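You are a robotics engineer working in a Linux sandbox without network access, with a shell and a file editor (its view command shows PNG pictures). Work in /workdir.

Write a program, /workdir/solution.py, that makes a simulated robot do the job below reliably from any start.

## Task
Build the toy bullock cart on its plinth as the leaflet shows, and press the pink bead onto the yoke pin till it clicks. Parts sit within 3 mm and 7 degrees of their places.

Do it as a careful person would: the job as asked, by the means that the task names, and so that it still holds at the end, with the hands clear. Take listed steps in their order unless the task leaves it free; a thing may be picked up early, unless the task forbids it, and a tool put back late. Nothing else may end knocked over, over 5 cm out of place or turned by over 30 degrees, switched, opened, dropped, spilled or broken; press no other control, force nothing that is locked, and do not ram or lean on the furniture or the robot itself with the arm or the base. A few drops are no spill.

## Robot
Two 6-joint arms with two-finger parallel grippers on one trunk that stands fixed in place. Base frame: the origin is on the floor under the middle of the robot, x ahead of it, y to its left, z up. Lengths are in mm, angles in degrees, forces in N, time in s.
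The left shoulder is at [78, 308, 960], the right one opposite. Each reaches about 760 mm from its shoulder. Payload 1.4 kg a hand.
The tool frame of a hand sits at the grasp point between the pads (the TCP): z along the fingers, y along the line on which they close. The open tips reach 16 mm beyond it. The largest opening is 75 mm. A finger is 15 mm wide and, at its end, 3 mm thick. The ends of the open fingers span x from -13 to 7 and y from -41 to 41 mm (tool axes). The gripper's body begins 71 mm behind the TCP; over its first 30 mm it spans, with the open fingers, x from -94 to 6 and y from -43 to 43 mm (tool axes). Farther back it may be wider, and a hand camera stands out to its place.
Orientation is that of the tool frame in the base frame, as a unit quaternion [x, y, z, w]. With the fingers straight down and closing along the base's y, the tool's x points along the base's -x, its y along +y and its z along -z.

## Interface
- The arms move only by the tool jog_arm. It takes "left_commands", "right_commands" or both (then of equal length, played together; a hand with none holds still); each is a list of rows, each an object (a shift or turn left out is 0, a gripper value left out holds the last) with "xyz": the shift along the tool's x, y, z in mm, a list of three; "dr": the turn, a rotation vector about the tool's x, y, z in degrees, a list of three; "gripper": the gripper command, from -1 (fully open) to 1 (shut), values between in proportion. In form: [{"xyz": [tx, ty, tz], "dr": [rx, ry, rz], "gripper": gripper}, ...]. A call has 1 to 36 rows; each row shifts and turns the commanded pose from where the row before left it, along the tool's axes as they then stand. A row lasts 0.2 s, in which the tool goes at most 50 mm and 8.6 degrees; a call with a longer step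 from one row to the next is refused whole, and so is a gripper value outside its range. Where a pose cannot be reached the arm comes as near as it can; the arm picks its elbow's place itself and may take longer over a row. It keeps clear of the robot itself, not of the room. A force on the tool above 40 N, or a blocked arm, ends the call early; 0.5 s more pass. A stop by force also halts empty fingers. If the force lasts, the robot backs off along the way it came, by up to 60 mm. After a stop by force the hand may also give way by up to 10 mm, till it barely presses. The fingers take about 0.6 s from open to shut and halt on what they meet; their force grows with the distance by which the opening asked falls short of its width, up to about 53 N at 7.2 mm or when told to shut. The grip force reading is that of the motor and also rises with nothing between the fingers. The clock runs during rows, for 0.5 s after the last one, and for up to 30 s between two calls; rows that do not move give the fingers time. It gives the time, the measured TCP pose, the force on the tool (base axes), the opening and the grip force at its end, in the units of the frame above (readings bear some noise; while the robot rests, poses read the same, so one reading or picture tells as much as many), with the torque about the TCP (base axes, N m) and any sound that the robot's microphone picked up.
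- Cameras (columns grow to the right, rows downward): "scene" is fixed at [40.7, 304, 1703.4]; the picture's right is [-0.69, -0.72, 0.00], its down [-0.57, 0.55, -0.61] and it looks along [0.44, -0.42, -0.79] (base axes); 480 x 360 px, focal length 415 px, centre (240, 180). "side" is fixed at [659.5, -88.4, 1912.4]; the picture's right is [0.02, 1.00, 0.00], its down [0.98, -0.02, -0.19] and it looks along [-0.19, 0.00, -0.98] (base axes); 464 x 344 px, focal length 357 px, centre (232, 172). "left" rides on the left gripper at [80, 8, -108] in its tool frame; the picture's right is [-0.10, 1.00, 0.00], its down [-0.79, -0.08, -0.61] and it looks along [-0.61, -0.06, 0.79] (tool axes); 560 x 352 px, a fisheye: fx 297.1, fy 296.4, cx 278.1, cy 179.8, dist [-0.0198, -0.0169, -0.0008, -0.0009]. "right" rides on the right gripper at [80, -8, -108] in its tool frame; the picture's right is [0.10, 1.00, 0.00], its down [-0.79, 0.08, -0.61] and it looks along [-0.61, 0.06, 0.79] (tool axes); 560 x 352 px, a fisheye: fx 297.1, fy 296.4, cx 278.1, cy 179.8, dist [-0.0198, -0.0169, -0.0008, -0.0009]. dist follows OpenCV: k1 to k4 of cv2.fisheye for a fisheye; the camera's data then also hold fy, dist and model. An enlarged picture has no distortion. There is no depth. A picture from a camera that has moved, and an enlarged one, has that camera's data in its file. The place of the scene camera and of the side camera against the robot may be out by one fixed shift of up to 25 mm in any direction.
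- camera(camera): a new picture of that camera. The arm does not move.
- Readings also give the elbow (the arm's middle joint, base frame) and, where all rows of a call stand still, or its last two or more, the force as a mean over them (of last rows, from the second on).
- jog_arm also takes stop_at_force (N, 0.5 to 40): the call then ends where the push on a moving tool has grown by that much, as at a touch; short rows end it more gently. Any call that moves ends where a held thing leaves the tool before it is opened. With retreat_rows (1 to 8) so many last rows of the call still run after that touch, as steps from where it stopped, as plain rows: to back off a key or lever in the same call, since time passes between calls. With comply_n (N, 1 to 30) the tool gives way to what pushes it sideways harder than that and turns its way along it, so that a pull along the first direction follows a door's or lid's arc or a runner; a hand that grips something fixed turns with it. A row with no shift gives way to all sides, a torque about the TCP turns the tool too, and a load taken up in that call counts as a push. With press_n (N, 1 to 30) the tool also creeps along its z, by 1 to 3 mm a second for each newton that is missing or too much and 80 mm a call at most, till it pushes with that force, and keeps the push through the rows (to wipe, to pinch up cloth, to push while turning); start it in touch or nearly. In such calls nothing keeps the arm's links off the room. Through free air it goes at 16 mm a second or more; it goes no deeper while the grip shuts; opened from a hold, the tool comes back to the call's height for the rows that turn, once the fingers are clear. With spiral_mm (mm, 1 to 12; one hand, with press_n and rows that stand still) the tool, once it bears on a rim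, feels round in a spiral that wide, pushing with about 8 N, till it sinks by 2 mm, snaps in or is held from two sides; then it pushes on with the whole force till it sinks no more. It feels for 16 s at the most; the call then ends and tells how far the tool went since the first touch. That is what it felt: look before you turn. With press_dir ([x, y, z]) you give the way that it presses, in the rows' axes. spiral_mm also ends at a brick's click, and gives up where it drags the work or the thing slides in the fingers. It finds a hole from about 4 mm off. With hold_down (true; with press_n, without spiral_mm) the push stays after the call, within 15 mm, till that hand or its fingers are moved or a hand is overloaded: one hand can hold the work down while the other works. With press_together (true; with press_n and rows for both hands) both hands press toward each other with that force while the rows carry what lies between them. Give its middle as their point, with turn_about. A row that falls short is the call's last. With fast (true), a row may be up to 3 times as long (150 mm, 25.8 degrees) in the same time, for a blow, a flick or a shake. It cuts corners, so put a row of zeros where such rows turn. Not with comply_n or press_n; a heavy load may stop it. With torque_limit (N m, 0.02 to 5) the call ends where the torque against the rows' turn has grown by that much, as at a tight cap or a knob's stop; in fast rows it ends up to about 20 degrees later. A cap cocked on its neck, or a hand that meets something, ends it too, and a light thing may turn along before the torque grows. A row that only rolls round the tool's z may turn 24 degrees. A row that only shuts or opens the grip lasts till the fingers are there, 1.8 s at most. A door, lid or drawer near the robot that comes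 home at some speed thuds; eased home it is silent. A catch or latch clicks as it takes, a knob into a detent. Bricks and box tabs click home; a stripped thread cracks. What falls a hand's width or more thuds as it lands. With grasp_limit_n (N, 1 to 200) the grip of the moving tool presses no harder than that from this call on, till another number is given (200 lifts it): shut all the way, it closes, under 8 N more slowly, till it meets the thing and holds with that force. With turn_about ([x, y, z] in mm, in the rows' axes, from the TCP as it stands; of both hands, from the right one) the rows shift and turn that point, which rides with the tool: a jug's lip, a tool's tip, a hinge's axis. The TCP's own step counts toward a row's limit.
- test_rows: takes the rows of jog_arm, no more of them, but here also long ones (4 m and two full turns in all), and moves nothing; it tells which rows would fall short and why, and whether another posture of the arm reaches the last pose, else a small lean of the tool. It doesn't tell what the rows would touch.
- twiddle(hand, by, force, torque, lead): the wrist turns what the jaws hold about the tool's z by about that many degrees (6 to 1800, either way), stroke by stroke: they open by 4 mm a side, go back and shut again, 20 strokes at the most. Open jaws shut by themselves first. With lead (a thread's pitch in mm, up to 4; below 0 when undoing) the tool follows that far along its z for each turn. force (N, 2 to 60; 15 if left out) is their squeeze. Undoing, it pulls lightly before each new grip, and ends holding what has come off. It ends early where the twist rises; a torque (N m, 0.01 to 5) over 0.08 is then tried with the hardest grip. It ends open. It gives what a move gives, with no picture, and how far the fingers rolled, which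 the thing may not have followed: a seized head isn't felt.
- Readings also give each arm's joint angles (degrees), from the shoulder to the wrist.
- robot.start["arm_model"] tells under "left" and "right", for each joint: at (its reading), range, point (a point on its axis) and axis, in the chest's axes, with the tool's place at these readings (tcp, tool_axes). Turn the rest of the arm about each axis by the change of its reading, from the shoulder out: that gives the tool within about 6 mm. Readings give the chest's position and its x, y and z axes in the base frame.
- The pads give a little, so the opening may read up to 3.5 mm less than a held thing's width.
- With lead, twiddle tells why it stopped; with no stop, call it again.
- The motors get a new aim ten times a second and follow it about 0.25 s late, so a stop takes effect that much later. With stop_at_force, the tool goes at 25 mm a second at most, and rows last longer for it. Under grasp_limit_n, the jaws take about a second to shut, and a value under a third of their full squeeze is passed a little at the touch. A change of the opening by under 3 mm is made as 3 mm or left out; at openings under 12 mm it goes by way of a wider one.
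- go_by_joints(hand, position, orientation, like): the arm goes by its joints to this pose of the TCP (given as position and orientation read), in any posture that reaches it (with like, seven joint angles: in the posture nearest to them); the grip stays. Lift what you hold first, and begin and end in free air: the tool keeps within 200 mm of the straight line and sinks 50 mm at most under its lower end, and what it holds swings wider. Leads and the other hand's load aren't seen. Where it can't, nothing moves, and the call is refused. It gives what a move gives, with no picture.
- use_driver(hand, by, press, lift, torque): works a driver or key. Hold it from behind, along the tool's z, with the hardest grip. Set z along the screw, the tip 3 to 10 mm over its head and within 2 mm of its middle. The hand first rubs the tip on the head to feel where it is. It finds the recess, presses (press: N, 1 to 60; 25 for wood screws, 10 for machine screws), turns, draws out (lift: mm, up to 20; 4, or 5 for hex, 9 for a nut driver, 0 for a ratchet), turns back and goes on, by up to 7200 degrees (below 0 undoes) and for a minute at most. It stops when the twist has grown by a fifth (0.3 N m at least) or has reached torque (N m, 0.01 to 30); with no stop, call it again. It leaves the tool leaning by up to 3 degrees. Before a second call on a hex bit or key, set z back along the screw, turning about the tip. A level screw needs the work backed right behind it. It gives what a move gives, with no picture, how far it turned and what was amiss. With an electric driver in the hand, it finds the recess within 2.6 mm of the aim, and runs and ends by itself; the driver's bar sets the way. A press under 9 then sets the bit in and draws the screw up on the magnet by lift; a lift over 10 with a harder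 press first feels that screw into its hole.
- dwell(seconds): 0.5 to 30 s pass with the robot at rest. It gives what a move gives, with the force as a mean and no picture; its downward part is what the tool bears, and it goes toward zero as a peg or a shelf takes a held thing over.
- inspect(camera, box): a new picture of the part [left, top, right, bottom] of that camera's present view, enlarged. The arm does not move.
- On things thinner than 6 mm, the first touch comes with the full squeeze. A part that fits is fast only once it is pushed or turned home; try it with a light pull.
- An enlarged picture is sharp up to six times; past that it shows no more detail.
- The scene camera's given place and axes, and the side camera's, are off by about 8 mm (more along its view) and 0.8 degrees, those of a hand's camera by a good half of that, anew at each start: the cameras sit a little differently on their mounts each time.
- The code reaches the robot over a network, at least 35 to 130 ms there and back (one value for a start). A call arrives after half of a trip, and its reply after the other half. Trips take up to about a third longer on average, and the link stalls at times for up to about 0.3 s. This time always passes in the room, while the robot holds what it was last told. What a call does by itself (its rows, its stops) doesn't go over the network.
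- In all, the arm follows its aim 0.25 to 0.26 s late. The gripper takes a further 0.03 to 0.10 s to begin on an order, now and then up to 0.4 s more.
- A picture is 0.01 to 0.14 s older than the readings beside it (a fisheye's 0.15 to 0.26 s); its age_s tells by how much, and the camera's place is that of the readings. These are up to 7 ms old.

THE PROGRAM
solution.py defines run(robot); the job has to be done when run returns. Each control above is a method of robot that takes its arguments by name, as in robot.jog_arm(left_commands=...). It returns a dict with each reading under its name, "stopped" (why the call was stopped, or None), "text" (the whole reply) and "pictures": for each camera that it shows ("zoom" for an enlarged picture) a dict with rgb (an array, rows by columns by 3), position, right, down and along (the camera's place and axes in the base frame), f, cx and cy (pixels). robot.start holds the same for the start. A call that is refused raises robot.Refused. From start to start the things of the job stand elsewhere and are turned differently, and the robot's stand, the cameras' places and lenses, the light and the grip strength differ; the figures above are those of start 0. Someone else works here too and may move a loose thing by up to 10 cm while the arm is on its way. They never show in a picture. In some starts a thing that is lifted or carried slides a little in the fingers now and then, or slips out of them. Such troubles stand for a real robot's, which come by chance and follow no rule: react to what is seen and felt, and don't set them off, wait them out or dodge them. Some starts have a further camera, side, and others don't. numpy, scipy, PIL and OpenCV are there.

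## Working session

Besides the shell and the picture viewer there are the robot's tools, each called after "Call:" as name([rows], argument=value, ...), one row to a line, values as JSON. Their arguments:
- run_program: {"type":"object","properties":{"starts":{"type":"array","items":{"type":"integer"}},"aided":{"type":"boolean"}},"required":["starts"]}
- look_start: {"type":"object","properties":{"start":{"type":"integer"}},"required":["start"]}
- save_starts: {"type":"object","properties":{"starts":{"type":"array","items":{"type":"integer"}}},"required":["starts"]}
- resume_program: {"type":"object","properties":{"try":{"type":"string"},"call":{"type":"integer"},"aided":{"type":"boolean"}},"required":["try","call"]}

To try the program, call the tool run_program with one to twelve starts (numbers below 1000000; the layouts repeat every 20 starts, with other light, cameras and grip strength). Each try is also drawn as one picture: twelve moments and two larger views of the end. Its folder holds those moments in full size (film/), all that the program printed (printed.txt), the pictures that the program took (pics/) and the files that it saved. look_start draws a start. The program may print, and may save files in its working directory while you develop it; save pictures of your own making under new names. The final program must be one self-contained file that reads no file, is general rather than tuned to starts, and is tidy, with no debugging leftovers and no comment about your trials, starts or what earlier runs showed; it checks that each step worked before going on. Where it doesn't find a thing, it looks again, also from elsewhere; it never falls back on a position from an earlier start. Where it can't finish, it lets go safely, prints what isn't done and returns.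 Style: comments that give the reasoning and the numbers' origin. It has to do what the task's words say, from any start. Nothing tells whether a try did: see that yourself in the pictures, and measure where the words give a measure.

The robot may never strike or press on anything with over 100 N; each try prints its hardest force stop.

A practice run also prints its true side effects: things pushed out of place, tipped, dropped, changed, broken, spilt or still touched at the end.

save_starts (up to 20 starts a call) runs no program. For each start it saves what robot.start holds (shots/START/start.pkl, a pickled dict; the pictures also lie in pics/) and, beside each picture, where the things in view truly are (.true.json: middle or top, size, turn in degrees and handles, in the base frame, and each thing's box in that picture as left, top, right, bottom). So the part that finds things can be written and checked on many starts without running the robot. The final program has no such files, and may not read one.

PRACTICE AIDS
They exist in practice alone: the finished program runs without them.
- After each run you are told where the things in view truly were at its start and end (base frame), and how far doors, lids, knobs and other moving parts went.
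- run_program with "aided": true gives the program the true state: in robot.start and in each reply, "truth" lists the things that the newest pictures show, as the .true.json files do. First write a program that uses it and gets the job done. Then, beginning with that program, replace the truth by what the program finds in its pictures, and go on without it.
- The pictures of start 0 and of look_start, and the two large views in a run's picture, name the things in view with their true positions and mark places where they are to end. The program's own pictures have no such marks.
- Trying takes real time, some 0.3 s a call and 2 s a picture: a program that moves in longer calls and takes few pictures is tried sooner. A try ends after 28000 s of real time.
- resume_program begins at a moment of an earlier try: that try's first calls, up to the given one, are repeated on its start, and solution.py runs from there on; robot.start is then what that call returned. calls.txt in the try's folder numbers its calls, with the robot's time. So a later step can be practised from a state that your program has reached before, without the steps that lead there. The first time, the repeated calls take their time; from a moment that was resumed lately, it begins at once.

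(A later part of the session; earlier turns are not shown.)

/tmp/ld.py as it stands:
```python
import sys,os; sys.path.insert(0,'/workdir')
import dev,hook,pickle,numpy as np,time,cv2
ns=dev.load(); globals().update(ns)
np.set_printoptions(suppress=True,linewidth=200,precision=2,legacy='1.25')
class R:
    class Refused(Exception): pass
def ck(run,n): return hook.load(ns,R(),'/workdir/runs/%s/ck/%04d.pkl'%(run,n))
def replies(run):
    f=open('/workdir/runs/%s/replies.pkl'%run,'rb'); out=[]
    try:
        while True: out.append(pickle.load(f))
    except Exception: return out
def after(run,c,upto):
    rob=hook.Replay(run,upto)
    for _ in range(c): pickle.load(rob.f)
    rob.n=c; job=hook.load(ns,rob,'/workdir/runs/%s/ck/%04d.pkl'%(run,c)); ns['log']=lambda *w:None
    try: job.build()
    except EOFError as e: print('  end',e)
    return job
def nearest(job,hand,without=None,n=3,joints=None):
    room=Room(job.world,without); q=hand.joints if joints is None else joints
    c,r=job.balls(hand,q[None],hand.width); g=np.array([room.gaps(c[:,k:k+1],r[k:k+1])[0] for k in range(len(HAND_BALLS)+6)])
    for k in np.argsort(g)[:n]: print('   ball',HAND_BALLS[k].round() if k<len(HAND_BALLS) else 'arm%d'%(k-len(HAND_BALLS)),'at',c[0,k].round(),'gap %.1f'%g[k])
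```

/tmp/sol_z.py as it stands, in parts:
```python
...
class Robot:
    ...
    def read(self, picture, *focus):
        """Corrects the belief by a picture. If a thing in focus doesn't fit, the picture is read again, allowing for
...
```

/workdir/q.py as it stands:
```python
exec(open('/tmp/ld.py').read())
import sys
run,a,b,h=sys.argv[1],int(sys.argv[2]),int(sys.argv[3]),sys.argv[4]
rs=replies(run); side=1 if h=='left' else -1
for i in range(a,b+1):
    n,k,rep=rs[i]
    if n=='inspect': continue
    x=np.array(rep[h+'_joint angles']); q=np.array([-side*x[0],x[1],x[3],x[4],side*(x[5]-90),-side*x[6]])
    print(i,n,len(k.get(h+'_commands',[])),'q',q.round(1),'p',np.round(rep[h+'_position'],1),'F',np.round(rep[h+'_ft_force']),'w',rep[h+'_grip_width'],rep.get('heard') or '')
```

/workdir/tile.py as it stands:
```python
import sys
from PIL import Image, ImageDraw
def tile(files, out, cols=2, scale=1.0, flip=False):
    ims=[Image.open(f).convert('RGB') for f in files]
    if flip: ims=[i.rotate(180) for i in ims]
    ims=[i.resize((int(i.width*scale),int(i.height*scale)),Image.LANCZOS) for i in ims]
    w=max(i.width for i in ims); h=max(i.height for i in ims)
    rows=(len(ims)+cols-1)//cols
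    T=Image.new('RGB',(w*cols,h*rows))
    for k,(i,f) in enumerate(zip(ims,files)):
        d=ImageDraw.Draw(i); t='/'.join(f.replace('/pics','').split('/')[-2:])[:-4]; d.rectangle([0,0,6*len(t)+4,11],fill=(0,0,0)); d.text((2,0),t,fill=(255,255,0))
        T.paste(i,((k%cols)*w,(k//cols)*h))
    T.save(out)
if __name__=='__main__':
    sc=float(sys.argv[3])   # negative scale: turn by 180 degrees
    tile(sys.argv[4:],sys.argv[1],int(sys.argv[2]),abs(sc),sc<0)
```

```bash
cd /workdir && grep -n "fit linchpin" runs/031_start20/log.txt runs/031_start53/log.txt; cat hook.py | head -120
```

```text
runs/031_start20/log.txt:394:[301 514/1105] fit linchpin at [494.  -8. 804.] z [ 0.38 -0.82 -0.42] q [-27.  37. 116. -35. -34.  21.]
runs/031_start20/log.txt:443:[337 563/1203] fit linchpin at [377. -30. 804.] z [ 0.28  0.14 -0.95] q [-60.  42.  86.  49.  22.  96.]
runs/031_start20/log.txt:452:[346 589/1255] fit linchpin at [434. 279. 756.] z [ 0.08 -0.47 -0.88] q [ 15.  37. 114.  28. -31. -88.]
runs/031_start20/log.txt:555:[419 693/1433] fit linchpin at [377. -32. 804.] z [ 0.27  0.13 -0.95] q [-60.  42.  87.  49.  22.  99.]
runs/031_start20/log.txt:563:[427 715/1468] fit linchpin at [434. 279. 756.] z [-0.03 -0.3  -0.95] q [ 10.  36. 107.  38. -19. -75.]
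runs/031_start20/log.txt:619:[469 786/1560] fit linchpin at [377. -30. 804.] z [ 0.66  0.11 -0.75] q [-58.  33. 100.  24.  41. -55.]
runs/031_start20/log.txt:628:[477 803/1591] fit linchpin at [376. -31. 804.] z [ 0.61  0.25 -0.75] q [-59.  39.  90.  39.  43. -77.]
runs/031_start20/log.txt:652:[498 839/1660] fit linchpin at [434. 278. 756.] z [ 0.19  0.63 -0.75] q [-18.  32. 113.  33.  40. -91.]
runs/031_start53/log.txt:373:[268 459/1002] fit linchpin at [340.  73. 804.] z [ 0.29  0.19 -0.94] q [-57.  25. 116.  39.  20.  95.]
runs/031_start53/log.txt:381:[275 482/1050] fit linchpin at [340.  72. 803.] z [ 0.22  0.38 -0.9 ] q [-58.  41.  93.  59.  23.  61.]
runs/031_start53/log.txt:389:[284 503/1098] fit linchpin at [443. 380. 756.] z [-0.02 -0.41 -0.91] q [ 27.  52.  83.  59. -20. -61.]
runs/031_start53/log.txt:432:[317 565/1215] fit linchpin at [458.  70. 804.] z [ 0.1  -0.02 -0.99] q [-28.  52.  62.  62.   2. -25.]
runs/031_start53/log.txt:487:[353 624/1331] fit linchpin at [337.  71. 804.] z [ 0.27  0.17 -0.95] q [-56.  25. 114.  41.  18.  95.]
"""dev hook: appended to the built solution; records replies, draws pictures, logs"""
import sys,os,time,pickle,numpy as np,cv2
sys.path.insert(0,'/workdir')
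import dev
LOG=[]
class Rec:
    def __init__(s,robot): s.robot=robot; s.start=robot.start; s.Refused=robot.Refused; s.n=0; s.t=0; s.t0=time.time(); s.limit=json.load(open('/workdir/plan.json')).get('limit',9000); s.f=open('replies.pkl','wb'); pickle.dump(('start',{},robot.start),s.f)
    def __getattr__(s,name):
        def call(**k):
            if time.time()-s.t0>s.limit: raise TimeoutError
            r=getattr(s.robot,name)(**k); s.n+=1; s.t=r.get('t',s.t); pickle.dump((name,k,r),s.f); s.f.flush(); s.last=r; return r
        return call
class Replay:
    class Refused(Exception): pass
    def __init__(s,run,upto=10**9): s.f=open('/workdir/runs/%s/replies.pkl'%run,'rb'); s.start=pickle.load(s.f)[2]; s.n=0; s.t=0; s.upto=upto
    def __getattr__(s,name):
        def call(**k):
            if s.n>=s.upto: raise EOFError
            n,k0,r=pickle.load(s.f); s.n+=1; s.t=r.get('t',s.t); s.last=r
            if n!=name: raise EOFError('diverged at %d: %s vs %s'%(s.n,n,name))
            return r
        return call
def install(ns,robot,draw='o'):
    t0=time.time(); np.set_printoptions(suppress=True,linewidth=200,legacy='1.25')
    LOG[:]=[open('log.txt','w')]
    def log(*w):
        print('[%d %.0f/%.0f]'%(robot.n,robot.t,time.time()-t0),*w,flush=True,file=LOG[0])
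        if w and w[0]=='TROUBLE': print(robot.n,*w[1:])
    ns['log']=log
    if draw: os.makedirs(draw,exist_ok=True)
    look=ns['Robot'].read
    def look2(self,picture,*focus):
        p=look(self,picture,*focus); camera=p.camera
        if draw:
            p.raw=robot.last['pictures']['zoom']['rgb']
            im=dev.overlay(self.world,p,scale=1.5,flip=camera.hand is not None,edges=getattr(p,'edges',[]))
            cv2.imwrite('%s/%04d.jpg'%(draw,robot.n),im[...,::-1],[1,88])
        log('    look',camera.name,'j%d'%p.jolt,' '.join('%s %.2f'%(t.name.split()[-1][:5],v) for t,v in p.support.items() if t in focus or v<.45 and t.name!='finger'))
        return p
    ns['Robot'].read=look2
    find=ns['World'].find
    def find2(self,thing,odds,allowed,*a):
        del ns['DEBUG'][:]; r=find(self,thing,odds,allowed,*a); b=sorted(ns['DEBUG'],key=lambda d:-d[3])[:2]
        log('    find',thing.name,r,(thing.middle().round(),thing.pose()[:3,2].round(2)) if r else '',['%.0f %.2f %.0f'%d[1:4] for d in b]); return r
    ns['World'].find=find2
    return log


import io,types,traceback,json,glob
def dump(ns,job,path):
    class P(pickle.Pickler):
        def persistent_id(s,o):
            if isinstance(o,(Rec,Replay)): return ('robot',)
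            if isinstance(o,type) and ns.get(o.__name__) is o and o.__module__==ns['Job'].__module__: return ('class',o.__name__)
            for k,v in named.items():
                if o is v: return ('obj',k)
        def reducer_override(s,o):
            if type(o).__module__==ns['Job'].__module__ and ns.get(type(o).__name__) is type(o):
                return (blank,(type(o),),o.__dict__)
            return NotImplemented
    w=job.world; named={}
    for k,v in w.kinds.items(): named['k'+k]=v; named['s'+k]=v.shape
    ids={id(v):k for k,v in named.items()}
    def pid(s,o):
        if isinstance(o,(Rec,Replay)): return ('robot',)
        if isinstance(o,type) and ns.get(o.__name__) is o and o.__module__==ns['Job'].__module__: return ('class',o.__name__)
        if id(o) in ids: return ('obj',ids[id(o)])
    P.persistent_id=pid
    P(open(path,'wb')).dump(job)
def blank(c): return object.__new__(c)
def load(ns,robot,path):
    kinds=ns['make_kinds']()
    class U(pickle.Unpickler):
        def persistent_load(s,p):
            if p[0]=='robot': return robot
            if p[0]=='class': return ns[p[1]]
            return kinds[p[1][1:]] if p[1][0]=='k' else kinds[p[1][1:]].shape
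    return U(open(path,'rb')).load()
def main(ns,robot,draw='o'):
    robot=Rec(robot); log=install(ns,robot,draw); os.makedirs('ck',exist_ok=True); job=None
    t=robot.start.get('t',0)
    if t>0:   # resumed: take the checkpoint with this robot time
        for f in sorted(glob.glob('/workdir/runs/*/ck/*.json'),reverse=True):
            c=json.load(open(f))
            if c['start']==os.getcwd().split('start')[-1] and abs(c['t']-t)<0.06:
                job=load(ns,robot,f[:-5]+'.pkl'); robot.n=c['n']; robot.t=t; log('resumed',f); break
        else: print('no checkpoint for t',t); return
    def checkpoint(job):
        dump(ns,job,'ck/%04d.pkl'%robot.n); json.dump(dict(t=robot.t,n=robot.n,start=os.getcwd().split('start')[-1]),open('ck/%04d.json'%robot.n,'w')); log('CHECKPOINT',robot.n,len(job.fitted))
    ns['checkpoint']=checkpoint
    job=job or ns['Job'](robot)
    try: ns.get('experiment',ns['Job'].build)(job); end='DONE'
    except Exception as e: traceback.print_exc(file=LOG[0]); end='FAILED %r'%e
    log(end); print(end,'fitted',len(job.fitted),'calls',robot.n,'t %.0f'%robot.t)
```

```bash
cd /workdir && cat src/c_sight.py
```

```text
# ---------------------------------------------------------------- belief: where things are, and how sure that is

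class Node:
    """A frame that hangs on a parent frame. Its uncertain numbers are a slice of the belief's state."""

    def __init__(self, belief, name, shape=None, size=6):
        self.belief, self.name, self.shape = belief, name, shape
        self.parent, self.local = None, np.eye(4)
        self.slots = slice(len(belief.spread), len(belief.spread) + size)
        belief.spread = np.pad(belief.spread, (0, size))
        belief.nodes.append(self)

    def pose(self):
        return self.local if self.parent is None else self.parent.pose() @ self.local

    def middle(self):
        return carry(self.pose(), self.shape.middle)

    def rides_on(self, other):
        return self is other or (self.parent is not None and self.parent.rides_on(other))

    def motion(self):
        """How each number of the state turns and shifts this frame (about the base frame's origin)."""
        motion = np.zeros((6, len(self.belief.spread))) if self.parent is None else self.parent.motion()
        if self.slots.stop > self.slots.start:
            motion[:, self.slots] += adjoint(self.pose())
        return motion

    def correct(self, step):
        self.local = self.local @ small_pose(step)

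    def put(self, parent, local, degrees, mm):
        """Forgets all that was known: the frame now stands at that pose on the parent, give or take so much."""
        self.parent, self.local = parent, local
        self.belief.spread[self.slots], self.belief.spread[:, self.slots] = 0, 0
        self.loosen(degrees, mm)

    def loosen(self, degrees, mm, about=None):
        """Allows for a chance turn and shift: one figure each, or three along the parent's axes."""
        if about is None:
            about = np.zeros(3) if self.shape is None else self.shape.middle
        axes = adjoint(frame(self.local[:3, :3].T, about)) * np.r_[np.ones(3) * degrees * DEG, np.ones(3) * mm]
        self.belief.spread[self.slots, self.slots] += axes @ axes.T

    def hand_over(self, parent):
        """Hangs the frame on another parent where it stands; what is known of its pose is kept."""
        pose, change = self.pose(), np.eye(len(self.belief.spread))
        motion = self.motion() - (0 if parent is None else parent.motion())
        change[self.slots] = adjoint(inverse(pose)) @ motion
        self.belief.spread = change @ self.belief.spread @ change.T
        self.parent, self.local = parent, pose if parent is None else inverse(parent.pose()) @ pose

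    def motion_against(self, other, point):
        """As motion, but relative to another frame and about a point."""
        return adjoint(shift(-point)) @ (self.motion() - (0 if other is None else other.motion()))

    def doubt(self, other, point):
        """The covariance of one of its points relative to another frame."""
        motion = self.motion_against(other, point)[3:]
        return motion @ self.belief.spread @ motion.T


def opponent(colours):
    """Logarithmic brightness, red against green and yellow against blue. Differences ignore a colour cast."""
    return np.log(colours + 12) @ np.array([[1 / 3, 1, 0.5], [1 / 3, -1, 0.5], [1 / 3, 0, -1]], np.float32)


PAINT_TABLE = np.array(list(PAINTS.values()), np.float32)
PAINT_COLOUR = opponent(PAINT_TABLE[:, :3])


class View:
    """The geometry of an enlarged picture, taken or only planned; those have no distortion."""

    def __init__(self, camera, focal, centre, size):
        self.camera, self.focal, self.centre, self.size = camera, focal, np.array(centre), np.array(size)

    def project(self, points):
        """Pixels and depths of points."""
        seen = carry(inverse(self.camera.pose()), points)
        return seen[..., :2] / np.maximum(seen[..., 2:], 1) * self.focal + self.centre, seen[..., 2]

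    def rays(self, pixels):
        return unit(np.c_[(pixels - self.centre) / self.focal, np.ones(len(pixels))]) @ self.camera.pose()[:3, :3].T

    def level_points(self, pixels, height):
        """Where the rays through these pixels come down to that height."""
        eye, rays = self.camera.pose()[:3, 3], self.rays(pixels)
        return eye + rays * (height - eye[2]) / np.minimum(rays[:, 2:], -0.05)

    def holds(self, pixels, margin=0):
        return np.all((pixels >= margin) & (pixels <= self.size - 1 - margin), -1)

    def may_show(self, thing):
        pixel, depth = self.project(thing.middle())
        reach = thing.shape.reach
        return depth > -reach and (depth < 1.5 * reach or self.holds(pixel, -1.5 * self.focal * reach / depth))


class Picture(View):
    def __init__(self, data, camera, blur=0.8):
        super().__init__(camera, data['f'], (data['cx'] - 0.5, data['cy'] - 0.5), data['rgb'].shape[1::-1])
        self.rgb, self.smaller = cv2.GaussianBlur(data['rgb'].astype(np.float32), (0, 0), blur), {1: self}
        # Most of a picture is plain, so the median change of colour is its grain.
        self.grain = max(1.2, np.median(np.linalg.norm(self.rgb[::5, 2::3] - self.rgb[::5, :-2:3], axis=-1)) ** 0.6 * 1.25)

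    def reduced(self, size):
        if size not in self.smaller:
            small = cv2.resize(self.rgb, None, fx=1 / size, fy=1 / size, interpolation=cv2.INTER_AREA)
            cx, cy = (self.centre + 0.5) / size
            self.smaller[size] = Picture({'rgb': small, 'f': self.focal / size, 'cx': cx, 'cy': cy}, self.camera, 0.5)
        return self.smaller[size]


def sample(image, pixels):
    pixels = pixels.astype(np.float32)
    return cv2.remap(image, pixels[..., 0], pixels[..., 1], cv2.INTER_LINEAR, borderMode=cv2.BORDER_REPLICATE)


class Edges:
    """The edge points of one thing that should show in a picture, with the paints on their two sides."""

    REACH = 9       # pixels searched on either side

    def __init__(self, picture, thing, stage, number, count):
        self.picture, self.thing, self.middle = picture, thing, thing.middle()
        pose, camera = thing.pose(), picture.camera.pose()
        eye = camera[:3, 3]
        points, tangents, shows, lengths = thing.shape.outline(carry(inverse(pose), eye))
        index = np.flatnonzero(shows)
        points = carry(pose, points[index])
        pixels, depths = picture.project(points)
        runs = picture.project(points + 0.1 * tangents[index] @ pose[:3, :3].T)[0] - pixels
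        lengths = 10 * np.linalg.norm(runs, axis=1) * lengths[index] * (picture.holds(pixels, 4) & (depths > 30))
        keep = thing.shape.lots[index] < lengths / max(3, lengths.sum() / count)
        index, points, pixels, depths = index[keep], points[keep], pixels[keep], depths[keep]
        normals = unit(runs[keep][:, ::-1] * [1, -1])

        # One ray through each point tells whether it is hidden, one on either side what lies there.
        hits = stage.cast(picture.rays(np.vstack([pixels, pixels - 1.3 * normals, pixels + 1.3 * normals])))
        distance, owner, paint, facing = (hit.reshape(3, len(points), *hit.shape[1:]) for hit in hits)
        behind = distance - np.linalg.norm(points - eye, axis=1)
        slack = 1 + 8 * depths / picture.focal
        own = (owner[1:] == number) & (abs(behind[1:]) < 2.5 * slack)
        differs = (paint[1] != paint[2]) | (dot(facing[1], facing[2]) < np.cos(28 * DEG)) | (own[0] != own[1])
        keep = (behind[0] > -0.6) & own.any(0) & differs & np.all(own | (behind[1:] > -slack), 0)
        self.index, self.points, self.pixels, self.normals = index[keep], points[keep], pixels[keep], normals[keep]
        self.paints, self.scale = paint[1:, keep], picture.focal / depths[keep]
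        self.outward = (own[0] * 1.0 - own[1])[keep]

        # How each point moves in the picture, and along its normal, as the thing turns about its middle and shifts.
        slope = np.dstack([np.tile(np.eye(2), (len(self), 1, 1)), (picture.centre - self.pixels) / picture.focal])
        slope = slope * self.scale[:, None, None] @ camera[:3, :3].T
        self.flow = np.dstack([np.cross((self.points - self.middle)[:, None], slope), slope])
        self.rows = (self.normals[..., None] * self.flow).sum(1)
        self.jump = PAINT_COLOUR[self.paints[1]] - PAINT_COLOUR[self.paints[0]]
        self.vary = np.sqrt((PAINT_TABLE[self.paints, 3:] ** 2).sum(0))
        self.plain = (self.paints[0] == self.paints[1])      # a mere crease may not show at all
        self.vary[self.plain] = 0.5, 0.15
        self.worth = np.where(self.plain, 0.25, 1.0)

    def __len__(self):
        return len(self.points)

    def likeness(self, jumps):
        """From 0 to 1: how like the expected edge these changes of colour are (points, candidates, 3)."""
        hue, expected = jumps[..., 1:], self.jump[:, None, 1:]
        # Glare and shade wash hues out, so a good part of the expected change of hue is enough.
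        share = np.clip(dot(hue, expected) / (dot(expected, expected) + 1e-6), 0.45, 1.1)
        miss = hue - share[..., None] * expected
        odd = dot(miss, miss) / self.vary[:, 1:] ** 2 + ((jumps[..., 0] - 0.8 * self.jump[:, :1]) / self.vary[:, :1]) ** 2
        strength = jumps[..., 0] ** 2 + 2 * dot(hue, hue)
        faint = 0.004 + 0.03 * (self.jump[:, :1] ** 2 + 2 * dot(expected, expected)) * (self.paints.min(0) > 0)[:, None]
        return strength / (strength + faint) / (1 + odd / 6) ** 3

    def measure(self):
        """Finds, along each normal, the places where the colour changes fastest."""
        offsets = np.arange(-self.REACH - 2, self.REACH + 3)
        line = self.pixels[:, None] + offsets[:, None] * self.normals[:, None]
        sideways = (self.normals[:, ::-1] * [1.2, -1.2])[:, None]
        colours = sum(sample(self.picture.rgb, line + k * sideways) for k in (-1, 0, 1)) / 3
        # Glare turns any paint white; where it lies on both sides, no edge can show.
        glare = colours[:, [self.REACH - 1, self.REACH + 5]].min(-1) > 185
        self.vary[glare.any(1)] = 1, 0.5
        self.worth[glare.all(1)] = 0.1
        change = colours[:, 2:] - colours[:, :-2]
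        grey = change.mean(-1, keepdims=True)
        change = np.linalg.norm(grey + 1.5 * (change - grey), axis=-1)
        before, here, after = change[:, :-2], change[:, 1:-1], change[:, 2:]
        peak = (here > before) & (here >= after) & self.picture.holds(line[:, 2:-2], 2)
        self.places = offsets[2:-2] + peak * 0.5 * (after - before) / np.maximum(2 * here - before - after, 1e-6)
        colours = opponent(colours)
        self.weights = peak * self.likeness(colours[:, 4:] - colours[:, :-4]) / (1 + (4 * self.picture.grain / (here + 0.01)) ** 4)

    def evidence(self, move, blur):
        """What the edges found near the places expected after that move say, as information matrix and vector."""
        miss = self.places - (self.rows @ move)[:, None]
        chances = self.weights * np.exp(-0.5 * (miss / blur) ** 2)
        total = chances.sum(1)
        self.trust = total / (total + 0.08)
        self.support = self.trust @ self.worth / self.worth.sum()
        return self.weigh(self.trust, dot(chances, self.places) / (total + 1e-9), blur)

    def weigh(self, trust, offsets, blur):
        # The model's own faults don't average out, so many points count for no more than forty.
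        weights = trust * np.sqrt(self.worth) / (0.25 * blur ** 2 + (0.12 * self.scale) ** 2) * min(1, 40 / len(self))
        # Blur makes an outline half a pixel too fat or thin, and a model's size is known to 0.7 % only;
        # neither must be taken for nearness.
        rows = np.c_[self.rows, 0.5 * self.outward, 0.007 * dot(self.normals, self.pixels - self.pixels.mean(0))]
        matrix, vector = rows.T * weights @ rows, rows.T * weights @ offsets
        tie = matrix[:6, 6:] @ np.linalg.inv(matrix[6:, 6:] + np.eye(2))
        matrix, vector = matrix[:6, :6] - tie @ matrix[6:, :6], vector[:6] - tie @ vector[6:]
        # Nor does any outline tell a pose better than to 0.1 mm, and 0.25 mm at its ends.
        seen = self.points.mean(0)
        faults = adjoint(shift(seen - self.middle)) * np.repeat([0.25 / np.linalg.norm(self.points - seen, axis=1).max(), 0.1], 3)
        damp = np.linalg.inv(np.eye(6) + matrix @ faults @ faults.T)
        return damp @ matrix, damp @ vector

    def agreement(self, colours, moves, step):
        """How much of the outline meets edges in a blurred picture, for each set of moves (points, sets, 2)."""
        pixels, across = self.pixels[:, None] + moves, (0.7 * step + 1) * self.normals[:, None]
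        scores = self.likeness(sample(colours, pixels + across) - sample(colours, pixels - across))
        return self.worth @ np.where(self.picture.holds(pixels), scores, 0.15)


class Belief:
    """One Kalman filter over the poses of all things, hands and cameras, fed with the edges in pictures."""

    GOOD, FAIR = 0.62, 0.4      # outlines that fit have 0.6 to 0.9 of their edges found, false ones mostly under 0.35

    def __init__(self):
        self.nodes, self.spread = [], np.zeros((0, 0))
        self.scenery = []       # all that has a shape and a known place

    def correct(self, step):
        for node in self.nodes:
            if step[node.slots].any():
                node.correct(step[node.slots])

    def remember(self):
        return [(node, dict(vars(node))) for node in self.nodes], self.spread.copy(), list(self.scenery)

    def restore(self, memory):
        for node, state in memory[0]:
            vars(node).update(state)
        self.spread, self.scenery = memory[1].copy(), list(memory[2])

    def edges(self, picture, things, count):
        shown = [thing for thing in self.scenery if picture.may_show(thing)]
        if not shown:
            return []
        stage = Stage([(thing.shape, thing.pose()) for thing in shown], picture.camera.pose()[:3, 3])
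        edges = [Edges(picture, thing, stage, shown.index(thing), count) for thing in things if thing in shown]
        return [e for e in edges if e.worth.sum() >= 8]

    def foresee(self, view, things):
        """Narrows the belief as a picture would in which the usual share of edges is found."""
        for e in self.edges(view, things, 80):
            motion, matrix = e.thing.motion_against(view.camera, e.middle), e.weigh(0.6, np.zeros(len(e)), 1.2)[0]
            reach = self.spread @ motion.T
            self.spread = self.spread - reach @ np.linalg.solve(np.eye(6) + matrix @ motion @ reach, matrix) @ reach.T

    def track(self, picture, things):
        """Corrects the belief by a picture. Returns the edges of each thing that should show."""
        moved = self.rough_fit(picture, things)
        moved, self.spread, edges = self.fit(picture, things, self.spread, moved,
                                             [(3.5, 3, 2.5, 2), (2.5, 1.8, 1.4), (1.5, 1.2, 1.2)], 450)
        return edges

    def fit(self, picture, things, spread, moved, rounds, count):
        """An iterated Kalman update, begun that far from the prior. Each round finds the edges anew and then
        narrows down on them. Returns the whole step made in the state, the new covariance and the edges."""
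        for blurs in rounds:
            edges = self.edges(picture, things, count)
            if not edges:
                self.correct(-moved)
                return 0 * moved, spread, []
            for e in edges:
                e.measure()
            motion = np.vstack([e.thing.motion_against(picture.camera, e.middle) for e in edges])
            reach = spread @ motion.T
            doubt, start, move = motion @ reach, -motion @ moved, np.zeros(len(motion))
            for blur in blurs:
                matrix, vector = np.zeros_like(doubt), np.zeros_like(move)
                for k, e in enumerate(edges):
                    own = slice(6 * k, 6 * k + 6)
                    evidence = e.evidence(move[own], blur)
                    if e.support > self.FAIR - 0.05 * blur:
                        matrix[own, own], vector[own] = evidence
                gain = np.linalg.inv(np.eye(len(move)) + matrix @ doubt)
                pull = gain @ (vector - matrix @ start)
                move = start + doubt @ pull
            self.correct(reach @ pull - moved)
            moved = reach @ pull
        spread = spread - reach @ gain @ matrix @ reach.T
        return moved, (spread + spread.T) / 2, edges

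    def rough_fit(self, picture, things):
        """Brings the outlines to within a few pixels. Returns the step made in the state.

        Each thing in turn, the plainest first, is slid over the picture as far as its doubt allows, with all
        that would have to move along. The best few places are tried out in a reduced picture."""
        moved, spread, done = np.zeros(len(self.spread)), self.spread, set()
        edges = self.edges(picture, things, 100)
        while any(e.thing not in done for e in edges):
            leader = max((e for e in edges if e.thing not in done), key=lambda e: e.worth.sum() * np.ptp(e.pixels, axis=0).min())
            done.add(leader.thing)
            motions = {e: e.thing.motion_against(picture.camera, e.middle) for e in edges}
            slide = leader.flow.mean(0) @ motions[leader]
            doubt = slide @ spread @ slide.T
            rows = leader.rows @ motions[leader]
            scatter = np.sqrt(np.quantile(dot(rows @ spread, rows), 0.8))
            if scatter < 2.5:
                continue
            radius = min(3.5 * np.sqrt(np.linalg.eigvalsh(doubt)[-1]) + 3, 250)
            step = np.clip(radius / 11, 1.5, max(1.5, np.ptp(leader.pixels, axis=0).max() / 20, radius / 25))
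            shifts = step * (np.argwhere(np.ones((2 * int(radius / step) + 1,) * 2)) - int(radius / step))
            doubt += np.eye(2) * (step / 2) ** 2
            far = dot(shifts @ np.linalg.inv(doubt), shifts)
            shifts, far = shifts[far < 14], far[far < 14]
            states = spread @ slide.T @ np.linalg.inv(doubt)
            group = []
            for e in edges:
                own = e.flow.mean(0) @ motions[e]
                if e is leader or np.trace(own @ states @ doubt @ (own @ states).T) > 0.75 * np.trace(own @ spread @ own.T):
                    group.append(e)
            colours = opponent(cv2.GaussianBlur(picture.rgb, (0, 0), 0.45 * step))
            scores = sum(e.agreement(colours, np.swapaxes(e.flow @ (motions[e] @ states) @ shifts.T, 1, 2), step) for e in group)
            scores = scores / sum(e.worth.sum() for e in group) - 0.003 * far
            usual, top, tries = np.median(scores), scores.max(), []
            sizes = [size for size in (4, 2) if scatter > 3 * size and np.ptp(leader.pixels, axis=0).max() > 25 * size] + [1]
            group = [e.thing for e in group]
            while len(tries) < 3 and scores.max() >= top - 0.35 * (top - usual):
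                best = np.argmax(scores)
                scores[np.linalg.norm(shifts - shifts[best], axis=1) < 3.5 * step] = -1
                tried = states @ shifts[best]
                self.correct(tried)
                for size in sizes:
                    tried, after, found = self.fit(picture.reduced(size), group, spread, tried, [(4, 3, 2.5, 2, 1.5)], 120)
                support = sum(e.support * e.worth.sum() for e in found) / (sum(e.worth.sum() for e in found) + 3)
                tries.append((support - 0.003 * far[best], tried, after))
                self.correct(-tried)
                if support > self.GOOD:
                    break
            support, tried, after = max(tries, key=lambda one: one[0])
            if support > self.FAIR:
                self.correct(tried)
                moved, spread = moved + tried, after
                edges = self.edges(picture, things, 100)
        return moved
```

```bash
cd /workdir && sed -n 425,470p runs/031_start20/log.txt | cut -c1-260; python tile.py v/t.png 2 0.7 runs/031_start20/o/034[0-4].jpg; ls runs/031_start20/o | sed -n 130,150p
```

```text
[322 540/1172] CHECKPOINT 322 2
[322 540/1172]    tightness [0.0]
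[322 540/1172] pick linchpin left cost 5.5 direct w 11.8 at [542. 377. 770.] z [ 0.08 -0.3  -0.95] grasp [ 0.  4. 20.] q [ 20.  58.  69.  50. -20. -68.]
[322 540/1172]    opening 11.999999999999996 [ 0.07 -0.48 -0.68 -0.76]
[324 547/1180]     look left j0 linch 0.77
[326 549/1184]     look left j0 linch 0.71
[326 549/1184]       trim [[-3.3, -6.6, -7.1]] [-0.6   0.    1.74 -1.28  0.    0.  ] False
[327 551/1186]       trim [[-2.0, -3.0, -3.7]] [ 0.    0.    1.21 -1.   -0.83  0.  ] False
[328 552/1187]       trim [[-0.9, -1.4, -0.2]] [0. 0. 0. 0. 0. 0.] True
[329 552/1188]     look left j0 linch 0.74
[329 552/1188]       trim [[-1.3, 1.6, -0.3]] [ 0.    0.   -0.2   0.49  0.76  0.  ] False
[330 554/1190]       trim [[-1.4, -0.4, -2.6]] [ 0.    0.    0.61 -0.5   0.04  0.  ] False
[331 555/1191]       trim [[1.2, 0.2, 1.6]] [-0.02  0.   -0.41  0.28  0.    0.  ] False
[332 556/1193]       trim [[0.9, 0.1, 2.1]] [-0.03  0.   -0.51  0.48  0.    0.  ] False
[333 558/1194]       trim [[-1.9, -1.3, -2.2]] [-0.01  0.    0.62  0.    0.   -1.65] False
[334 559/1196]       trim [[-1.1, -1.0, -1.1]] [ 0.    0.    0.35  0.   -0.13 -0.79] False
[335 560/1198]   grasp error [0.3 0.2 1.3] [-0.2 -0.   0.6]
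[336 562/1200]   width 10.5
[337 563/1203] fit linchpin at [377. -30. 804.] z [ 0.28  0.14 -0.95] q [-60.  42.  86.  49.  22.  96.]
[340 577/1226]     look left j0 bed 0.82 linch 0.73
[340 577/1226]    miss [[-34.94, 4.44, 27.2]] was [[-21.9, 2.1, 31.4]] [-11.5   7.    1. ] sd [ 1.41 12.57  3.28]
[341 583/1238]    views 19 [(25.1, [0.24, 0.89, -0.39]), (25.7, [0.21, 0.8, -0.56]), (25.7, [0.25, 0.94, -0.21])] took [ 0.24  0.89 -0.39]
[342 583/1241]     look right j1 bed 0.64 linch 0.63
[342 583/1241]    miss [[-34.11, 8.64, 32.85]] was [[-35.1, 4.3, 26.5]] [-12.6   5.9   0.4] sd [ 2.46 12.47  3.27]
[343 586/1248]       held up [-0.6  0.9 -2.8 -5.1 -1.8  1.3]
[345 588/1251] TROUBLE something holds the left arm up
[346 589/1253] CHECKPOINT 346 2
[346 589/1255] fit linchpin at [434. 279. 756.] z [ 0.08 -0.47 -0.88] q [ 15.  37. 114.  28. -31. -88.]
[348 600/1272]     look left j0 tray 0.84 linch 0.62
[348 600/1272]    miss [[-6.04, -17.94, 36.22]] was [[-9.2, -5.2, 27.3]] [-4.1 -0.2 -1.2] sd [7.17 2.59 1.56]
[349 606/1283]    views 27 [(15.6, [0.01, 0.93, -0.37]), (15.7, [-0.23, 0.9, -0.37]), (16.2, [-0.2, 0.81, -0.55])] took [ 0.01  0.93 -0.37]
[350 606/1285]     look right j0 tray 0.86 linch 0.74
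[350 606/1285]    miss [[-5.8, -17.96, 30.89]] was [[-5.6, -17.4, 36.1]] [-7.2 -0.  -1.1] sd [7.24 2.33 0.48]
[351 607/1287]       trim [[-0.5, -4.4, -11.3]] [-0.67  0.    0.   -1.51  0.    0.  ] False
[352 609/1290]       trim [[-1.9, -1.5, -11.0]] [ 0.    0.    0.   -1.12 -0.35  0.  ] False
[353 610/1293]       trim [[-4.0, -2.6, -11.2]] [ 0.    0.    0.   -0.63 -0.53  0.  ] False
[354 611/1294]       trim [[-4.4, -2.0, -12.0]] [ 0.    0.    0.   -0.59 -0.27  0.  ] False
[355 613/1297]       trim [[-5.7, -1.2, -12.4]] [0. 0. 0. 0. 0. 0.] True
[356 613/1298]     look left j0 tray 0.86 linch 0.66
[356 613/1298]    miss [[5.45, -0.53, 23.19]] was [[5.7, 1.2, 23.3]] [ 1.8 -1.7 -0.5] sd [0.41 2.15 0.64]
[357 613/1300]     look right j1 tray 0.87 linch 0.69
[357 613/1300]    miss [[4.13, -0.09, 21.65]] was [[5.4, -0.5, 23.2]] [-0.9 -1.6 -0.5] sd [0.47 2.2  0.5 ]
[358 616/1305]    views 25 [(9.5, [0.59, 0.58, -0.56]), (10.7, [0.5, 0.49, -0.71]), (10.8, [0.61, 0.34, -0.71])] took [ 0.59  0.58 -0.56]
[359 616/1306]     look right j0 tray 0.73 linch 0.56
[359 616/1306]    miss [[4.13, -0.93, 22.09]] was [[3.7, -0.2, 21.6]] [-2.3 -1.7 -0.6] sd [0.72 1.73 0.37]
[359 616/1306]       trim [[-4.1, 1.0, -11.1]] [ 0.    0.    0.   -0.44  0.67  0.  ] False
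0389.jpg
0390.jpg
0394.jpg
0395.jpg
0398.jpg
0399.jpg
0401.jpg
0402.jpg
0405.jpg
0406.jpg
0409.jpg
0411.jpg
0414.jpg
0421.jpg
0423.jpg
0429.jpg
0431.jpg
0437.jpg
0438.jpg
0440.jpg
0446.jpg
```

View /workdir/v/t.png

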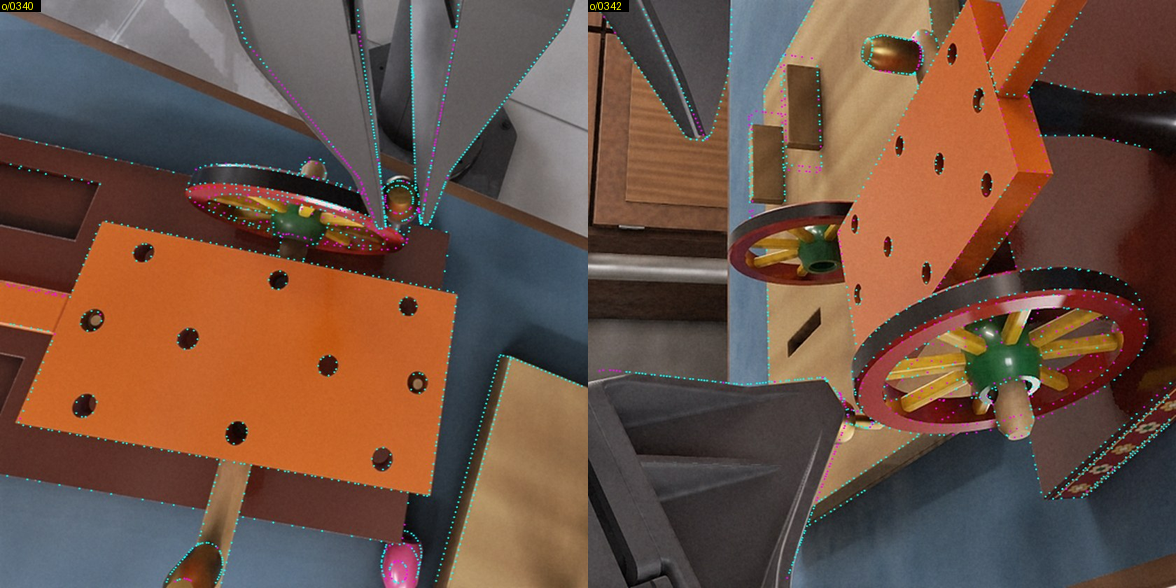

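```bash
cd /workdir && python q.py 031_start20 337 346 left; cat > /tmp/a.py <<'E'
exec(open('/tmp/ld.py').read())
for run,ns_ in (('031_start20',(338,339,343,344,420,424,425,470,475,478)),('031_start53',(269,270,274,276,277,281,354,355))):
    rs=replies(run)
    for n in ns_:
        name,k,r=rs[n]
        print(run,n,name,[kk for kk in r if kk not in ('pictures',) and not kk.startswith(('left_','right_'))], r.get('stopped'))
        print('    ',r['text'][:200].replace('\n',' | '))
        print('   L',r.get('left_position'),r.get('left_joint angles'),r.get('left_ft_force'),'R',r.get('right_position'),r.get('right_joint angles'))
E
python /tmp/a.py
```

```text
337 jog_arm 6 q [ 19.8  58.9  63.1  57.6 -16.7 -67.4] p [531.9 377.3 795.6] F [ 1.  1. -2.] w 10.5 
338 jog_arm 0 q [ 19.8  58.9  63.   57.7 -16.7 -67.4] p [532.1 377.8 796.3] F [ 1.  1. -2.] w 10.5 
339 jog_arm 36 q [-59.6  39.6  85.5  54.1  22.6  95.9] p [367.7 -18.8 860.5] F [-1.  5.  2.] w 10.5 
341 jog_arm 0 q [-59.6  39.7  85.5  54.1  22.6  95.9] p [367.6 -18.1 859.8] F [-2.  4.  2.] w 10.5 
343 jog_arm 9 q [-65.   41.1  92.6  45.7  35.   89. ] p [353.7 -19.5 847.8] F [-3.  5.  6.] w 10.5 
344 jog_arm 1 q [-64.9  41.1  93.1  45.8  34.9  88.9] p [352.9 -16.1 846. ] F [ 1. -1.  0.] w 10.5 
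345 jog_arm 3 q [-65.   40.2  93.   47.5  34.9  88.9] p [351.3 -13.2 852.4] F [ 1. -2. -2.] w 10.5 
346 jog_arm 3 q [-64.9  39.   92.9  50.2  34.9  88.9] p [349.2  -7.3 861.2] F [-0. -0. -2.] w 10.5 
031_start20 338 jog_arm ['stopped', 'text', 't', "right joints allow a turn about the tool's z of", 'chest position', 'chest axes'] None
     t: 569.1 | left_position: [532.1, 377.8, 796.3] | left_orientation: [-0.682, 0.717, -0.134, -0.055] | left_ft_force: [1.0, 0.7, -1.5] | left_mean force: [1.16, 0.52, -2.62] | left_moment: [0.01, -0.08, 0.0] | lef
   L [532.1, 377.8, 796.3] [-19.8, 58.9, 0.0, 63.0, 57.7, 73.3, 67.4] [1.0, 0.7, -1.5] R [116.6, -535.2, 1046.4] [-75.5, -4.1, 0.0, 92.4, 81.9, 91.3, -0.9]
031_start20 339 jog_arm ['stopped', 'text', 't', "left joints allow a turn about the tool's z of", 'chest position', 'chest axes'] None
     t: 576.9 | left_position: [367.7, -18.8, 860.5] | left_orientation: [0.958, 0.209, 0.188, -0.055] | left_ft_force: [-1.4, 4.7, 2.1] | left_mean force: [-2.1, 4.31, 2.39] | left_moment: [-0.05, 0.01, 0.03] | left_
   L [367.7, -18.8, 860.5] [59.6, 39.6, 0.0, 85.5, 54.1, 112.6, -95.9] [-1.4, 4.7, 2.1] R [116.7, -535.1, 1046.3] [-75.4, -4.1, 0.0, 92.4, 81.9, 91.2, -0.9]
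031_start20 343 jog_arm ['stopped', 'text', 't', "left joints allow a turn about the tool's z of", 'chest position', 'chest axes'] None
     t: 586.4 | left_position: [353.7, -19.5, 847.8] | left_orientation: [0.929, 0.216, 0.295, -0.057] | left_ft_force: [-2.9, 4.8, 6.0] | left_mean force: [-1.62, 4.06, 6.1] | left_moment: [0.17, 0.13, 0.03] | left_g
   L [353.7, -19.5, 847.8] [65.0, 41.1, 0.0, 92.6, 45.7, 125.0, -89.0] [-2.9, 4.8, 6.0] R [364.7, -203.1, 879.6] [-7.7, 44.1, 0.0, 94.6, 71.9, 29.3, -21.6]
031_start20 344 jog_arm ['stopped', 'text', 't', "left joints allow a turn about the tool's z of", 'chest position', 'chest axes'] None
     t: 587.1 | left_position: [352.9, -16.1, 846.0] | left_orientation: [0.929, 0.216, 0.293, -0.062] | left_ft_force: [0.8, -0.6, 0.3] | left_moment: [0.0, -0.03, -0.03] | left_grip_width: 10.5 | left_finger_force: 
   L [352.9, -16.1, 846.0] [64.9, 41.1, 0.0, 93.1, 45.8, 124.9, -88.9] [0.8, -0.6, 0.3] R [364.7, -203.1, 879.6] [-7.7, 44.1, 0.0, 94.6, 71.8, 29.3, -21.7]
031_start20 420 jog_arm ['stopped', 'text', 't', "left joints allow a turn about the tool's z of", 'chest position', 'chest axes'] None
     t: 701.6 | left_position: [373.4, -28.5, 873.6] | left_orientation: [0.96, 0.193, 0.201, -0.04] | left_ft_force: [-2.6, 5.3, 4.3] | left_mean force: [-3.23, 5.56, 4.18] | left_moment: [-0.01, 0.07, 0.05] | left_g
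   L [373.4, -28.5, 873.6] [59.9, 38.7, 0.0, 84.4, 53.5, 113.5, -98.1] [-2.6, 5.3, 4.3] R [122.2, -536.3, 1043.3] [-74.9, -3.6, 0.0, 92.6, 81.3, 90.3, -0.6]
031_start20 424 jog_arm ['stopped', 'text', 't', "left joints allow a turn about the tool's z of", 'chest position', 'chest axes'] None
     t: 712.0 | left_position: [368.9, -24.5, 868.0] | left_orientation: [0.956, 0.185, 0.224, -0.038] | left_ft_force: [2.6, -0.4, 4.5] | left_mean force: [2.07, -0.98, 4.86] | left_moment: [0.24, 0.08, 0.05] | left_
   L [368.9, -24.5, 868.0] [60.8, 37.5, 0.0, 89.2, 49.2, 115.9, -98.1] [2.6, -0.4, 4.5] R [370.4, -201.4, 876.4] [-7.6, 45.5, 0.0, 93.3, 71.6, 28.4, -21.5]
031_start20 425 jog_arm ['stopped', 'text', 't', "left joints allow a turn about the tool's z of", 'chest position', 'chest axes'] None
     t: 712.7 | left_position: [369.5, -21.6, 867.7] | left_orientation: [0.955, 0.187, 0.225, -0.043] | left_ft_force: [-0.2, -1.2, 0.5] | left_moment: [0.0, 0.02, -0.02] | left_grip_width: 10.5 | left_finger_force: 
   L [369.5, -21.6, 867.7] [60.7, 37.5, 0.0, 89.2, 49.6, 116.3, -98.0] [-0.2, -1.2, 0.5] R [370.3, -201.4, 876.4] [-7.6, 45.5, 0.0, 93.4, 71.6, 28.4, -21.5]
031_start20 470 jog_arm ['stopped', 'text', 't', "left joints allow a turn about the tool's z of", 'chest position', 'chest axes'] None
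     t: 789.6 | left_position: [371.1, -35.3, 876.1] | left_orientation: [-0.056, 0.914, 0.028, 0.401] | left_ft_force: [-3.0, 6.2, 4.7] | left_mean force: [-4.04, 4.4, 4.98] | left_moment: [-0.04, 0.1, -0.02] | left_
   L [371.1, -35.3, 876.1] [57.8, 29.4, 0.0, 98.2, 27.9, 132.0, 55.2] [-3.0, 6.2, 4.7] R [122.1, -535.1, 1042.2] [-74.9, -3.8, 0.0, 93.1, 81.1, 90.6, 0.5]
031_start20 475 jog_arm ['stopped', 'text', 't', "left joints allow a turn about the tool's z of", 'chest position', 'chest axes'] None
     t: 800.4 | left_position: [373.1, -34.8, 877.1] | left_orientation: [-0.055, 0.897, 0.043, 0.437] | left_ft_force: [-1.0, -1.2, 2.9] | left_moment: [0.03, 0.05, -0.01] | left_grip_width: 10.5 | left_finger_force:
   L [373.1, -34.8, 877.1] [59.2, 29.8, 0.0, 99.5, 25.2, 137.2, 55.0] [-1.0, -1.2, 2.9] R [381.9, -184.1, 915.9] [-3.0, 35.9, 0.0, 91.6, 68.5, 35.9, -5.6]
031_start20 478 jog_arm ['stopped', 'text', 't', "right joints allow a turn about the tool's z of", 'chest position', 'chest axes'] None
     t: 809.2 | left_position: [371.2, -31.4, 888.6] | left_orientation: [-0.052, 0.899, 0.053, 0.432] | left_ft_force: [-0.4, 0.2, -1.9] | left_mean force: [0.17, -0.55, -2.7] | left_moment: [-0.08, -0.02, -0.01] | l
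   L [371.2, -31.4, 888.6] [59.2, 29.0, 0.0, 97.4, 29.8, 137.2, 55.2] [-0.4, 0.2, -1.9] R [123.9, -533.2, 1041.1] [-74.7, -3.9, 0.0, 93.4, 81.2, 89.9, -0.2]
031_start53 269 jog_arm ['stopped', 'text', 't', "right joints allow a turn about the tool's z of", 'chest position', 'chest axes'] None
     t: 465.0 | left_position: [425.3, 479.1, 802.4] | left_orientation: [-0.676, 0.723, -0.111, -0.09] | left_ft_force: [-0.3, 0.1, -2.6] | left_mean force: [0.18, 0.13, -2.7] | left_moment: [0.02, -0.03, 0.02] | lef
   L [425.3, 479.1, 802.4] [-36.3, 53.1, 0.0, 72.9, 62.9, 76.1, 48.7] [-0.3, 0.1, -2.6] R [124.7, -534.0, 1036.1] [-75.1, -4.2, 0.0, 94.9, 79.7, 89.1, -0.5]
031_start53 270 jog_arm ['stopped', 'text', 't', "left joints allow a turn about the tool's z of", 'chest position', 'chest axes'] None
     t: 472.3 | left_position: [330.2, 74.6, 854.2] | left_orientation: [0.952, 0.249, 0.168, -0.056] | left_ft_force: [0.4, -0.3, 0.6] | left_mean force: [-0.44, 0.74, 0.88] | left_moment: [-0.01, 0.03, 0.05] | left_
   L [330.2, 74.6, 854.2] [56.2, 22.3, 0.0, 114.0, 43.4, 110.5, -94.6] [0.4, -0.3, 0.6] R [124.6, -534.0, 1035.9] [-75.1, -4.2, 0.0, 94.9, 79.7, 89.1, -0.5]
031_start53 274 jog_arm ['stopped', 'text', 't', "left joints allow a turn about the tool's z of", 'chest position', 'chest axes'] None
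     t: 480.8 | left_position: [332.0, 75.4, 861.5] | left_orientation: [0.951, 0.25, 0.172, -0.052] | left_ft_force: [-0.9, -0.9, -3.2] | left_moment: [-0.09, 0.06, 0.01] | left_grip_width: 10.1 | left_finger_force: 
   L [332.0, 75.4, 861.5] [56.0, 21.2, 0.0, 113.7, 44.2, 110.7, -94.8] [-0.9, -0.9, -3.2] R [307.5, -163.2, 930.9] [0.0, 11.1, 0.0, 121.0, 48.9, 30.4, -17.1]
031_start53 276 jog_arm ['stopped', 'text', 't', "right joints allow a turn about the tool's z of", 'chest position', 'chest axes'] None
     t: 488.1 | left_position: [332.7, 75.3, 875.2] | left_orientation: [0.951, 0.251, 0.173, -0.047] | left_ft_force: [-0.3, -1.2, -2.3] | left_mean force: [-0.28, -0.36, -2.39] | left_moment: [-0.02, -0.02, 0.08] | 
   L [332.7, 75.3, 875.2] [55.8, 19.3, 0.0, 112.8, 46.3, 110.7, -94.8] [-0.3, -1.2, -2.3] R [123.6, -533.2, 1042.5] [-75.4, -5.3, 0.0, 94.3, 80.1, 89.1, -0.1]
031_start53 277 jog_arm ['stopped', 'text', 't', "left joints allow a turn about the tool's z of", 'chest position', 'chest axes'] None
     t: 490.0 | left_position: [339.1, 64.8, 869.2] | left_orientation: [0.842, 0.48, 0.223, -0.102] | left_ft_force: [-1.9, 4.1, 2.4] | left_mean force: [-1.65, 4.14, 3.09] | left_moment: [-0.07, 0.0, -0.01] | left_g
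   L [339.1, 64.8, 869.2] [57.3, 37.2, 0.0, 90.7, 63.3, 116.3, -60.6] [-1.9, 4.1, 2.4] R [123.5, -533.2, 1042.4] [-75.4, -5.3, 0.0, 94.3, 80.1, 89.1, -0.1]
031_start53 281 jog_arm ['stopped', 'text', 't', "left joints allow a turn about the tool's z of", 'chest position', 'chest axes'] None
     t: 499.1 | left_position: [337.2, 67.1, 867.4] | left_orientation: [0.84, 0.483, 0.238, -0.073] | left_ft_force: [1.0, -4.6, 7.9] | left_mean force: [1.91, -4.6, 7.67] | left_moment: [0.03, 0.05, 0.01] | left_gri
   L [337.2, 67.1, 867.4] [57.9, 34.2, 0.0, 96.0, 57.7, 117.8, -60.4] [1.0, -4.6, 7.9] R [290.1, -173.3, 899.2] [-2.3, 1.1, 0.0, 138.5, 30.9, 26.6, -39.8]
031_start53 354 jog_arm ['stopped', 'text', 't', "right joints allow a turn about the tool's z of", 'chest position', 'chest axes'] None
     t: 629.0 | left_position: [481.6, 465.9, 804.2] | left_orientation: [0.756, -0.641, 0.102, 0.089] | left_ft_force: [-0.3, 0.9, -2.2] | left_mean force: [0.39, 0.69, -2.22] | left_moment: [-0.01, -0.06, -0.02] | l
   L [481.6, 465.9, 804.2] [-31.7, 58.6, 0.0, 61.5, 66.1, 75.7, 66.9] [-0.3, 0.9, -2.2] R [122.8, -532.2, 1037.6] [-75.2, -4.7, 0.0, 95.0, 80.1, 89.8, 0.6]
031_start53 355 jog_arm ['stopped', 'text', 't', "left joints allow a turn about the tool's z of", 'chest position', 'chest axes'] None
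     t: 636.5 | left_position: [326.6, 70.9, 854.9] | left_orientation: [0.956, 0.25, 0.144, -0.062] | left_ft_force: [-0.5, 1.8, 0.5] | left_mean force: [-0.36, 1.27, 0.88] | left_moment: [0.0, 0.02, 0.04] | left_gri
   L [326.6, 70.9, 854.9] [56.0, 23.2, 0.0, 111.3, 46.8, 108.0, -94.5] [-0.5, 1.8, 0.5] R [122.7, -532.2, 1037.5] [-75.2, -4.7, 0.0, 95.0, 80.1, 89.7, 0.6]
```

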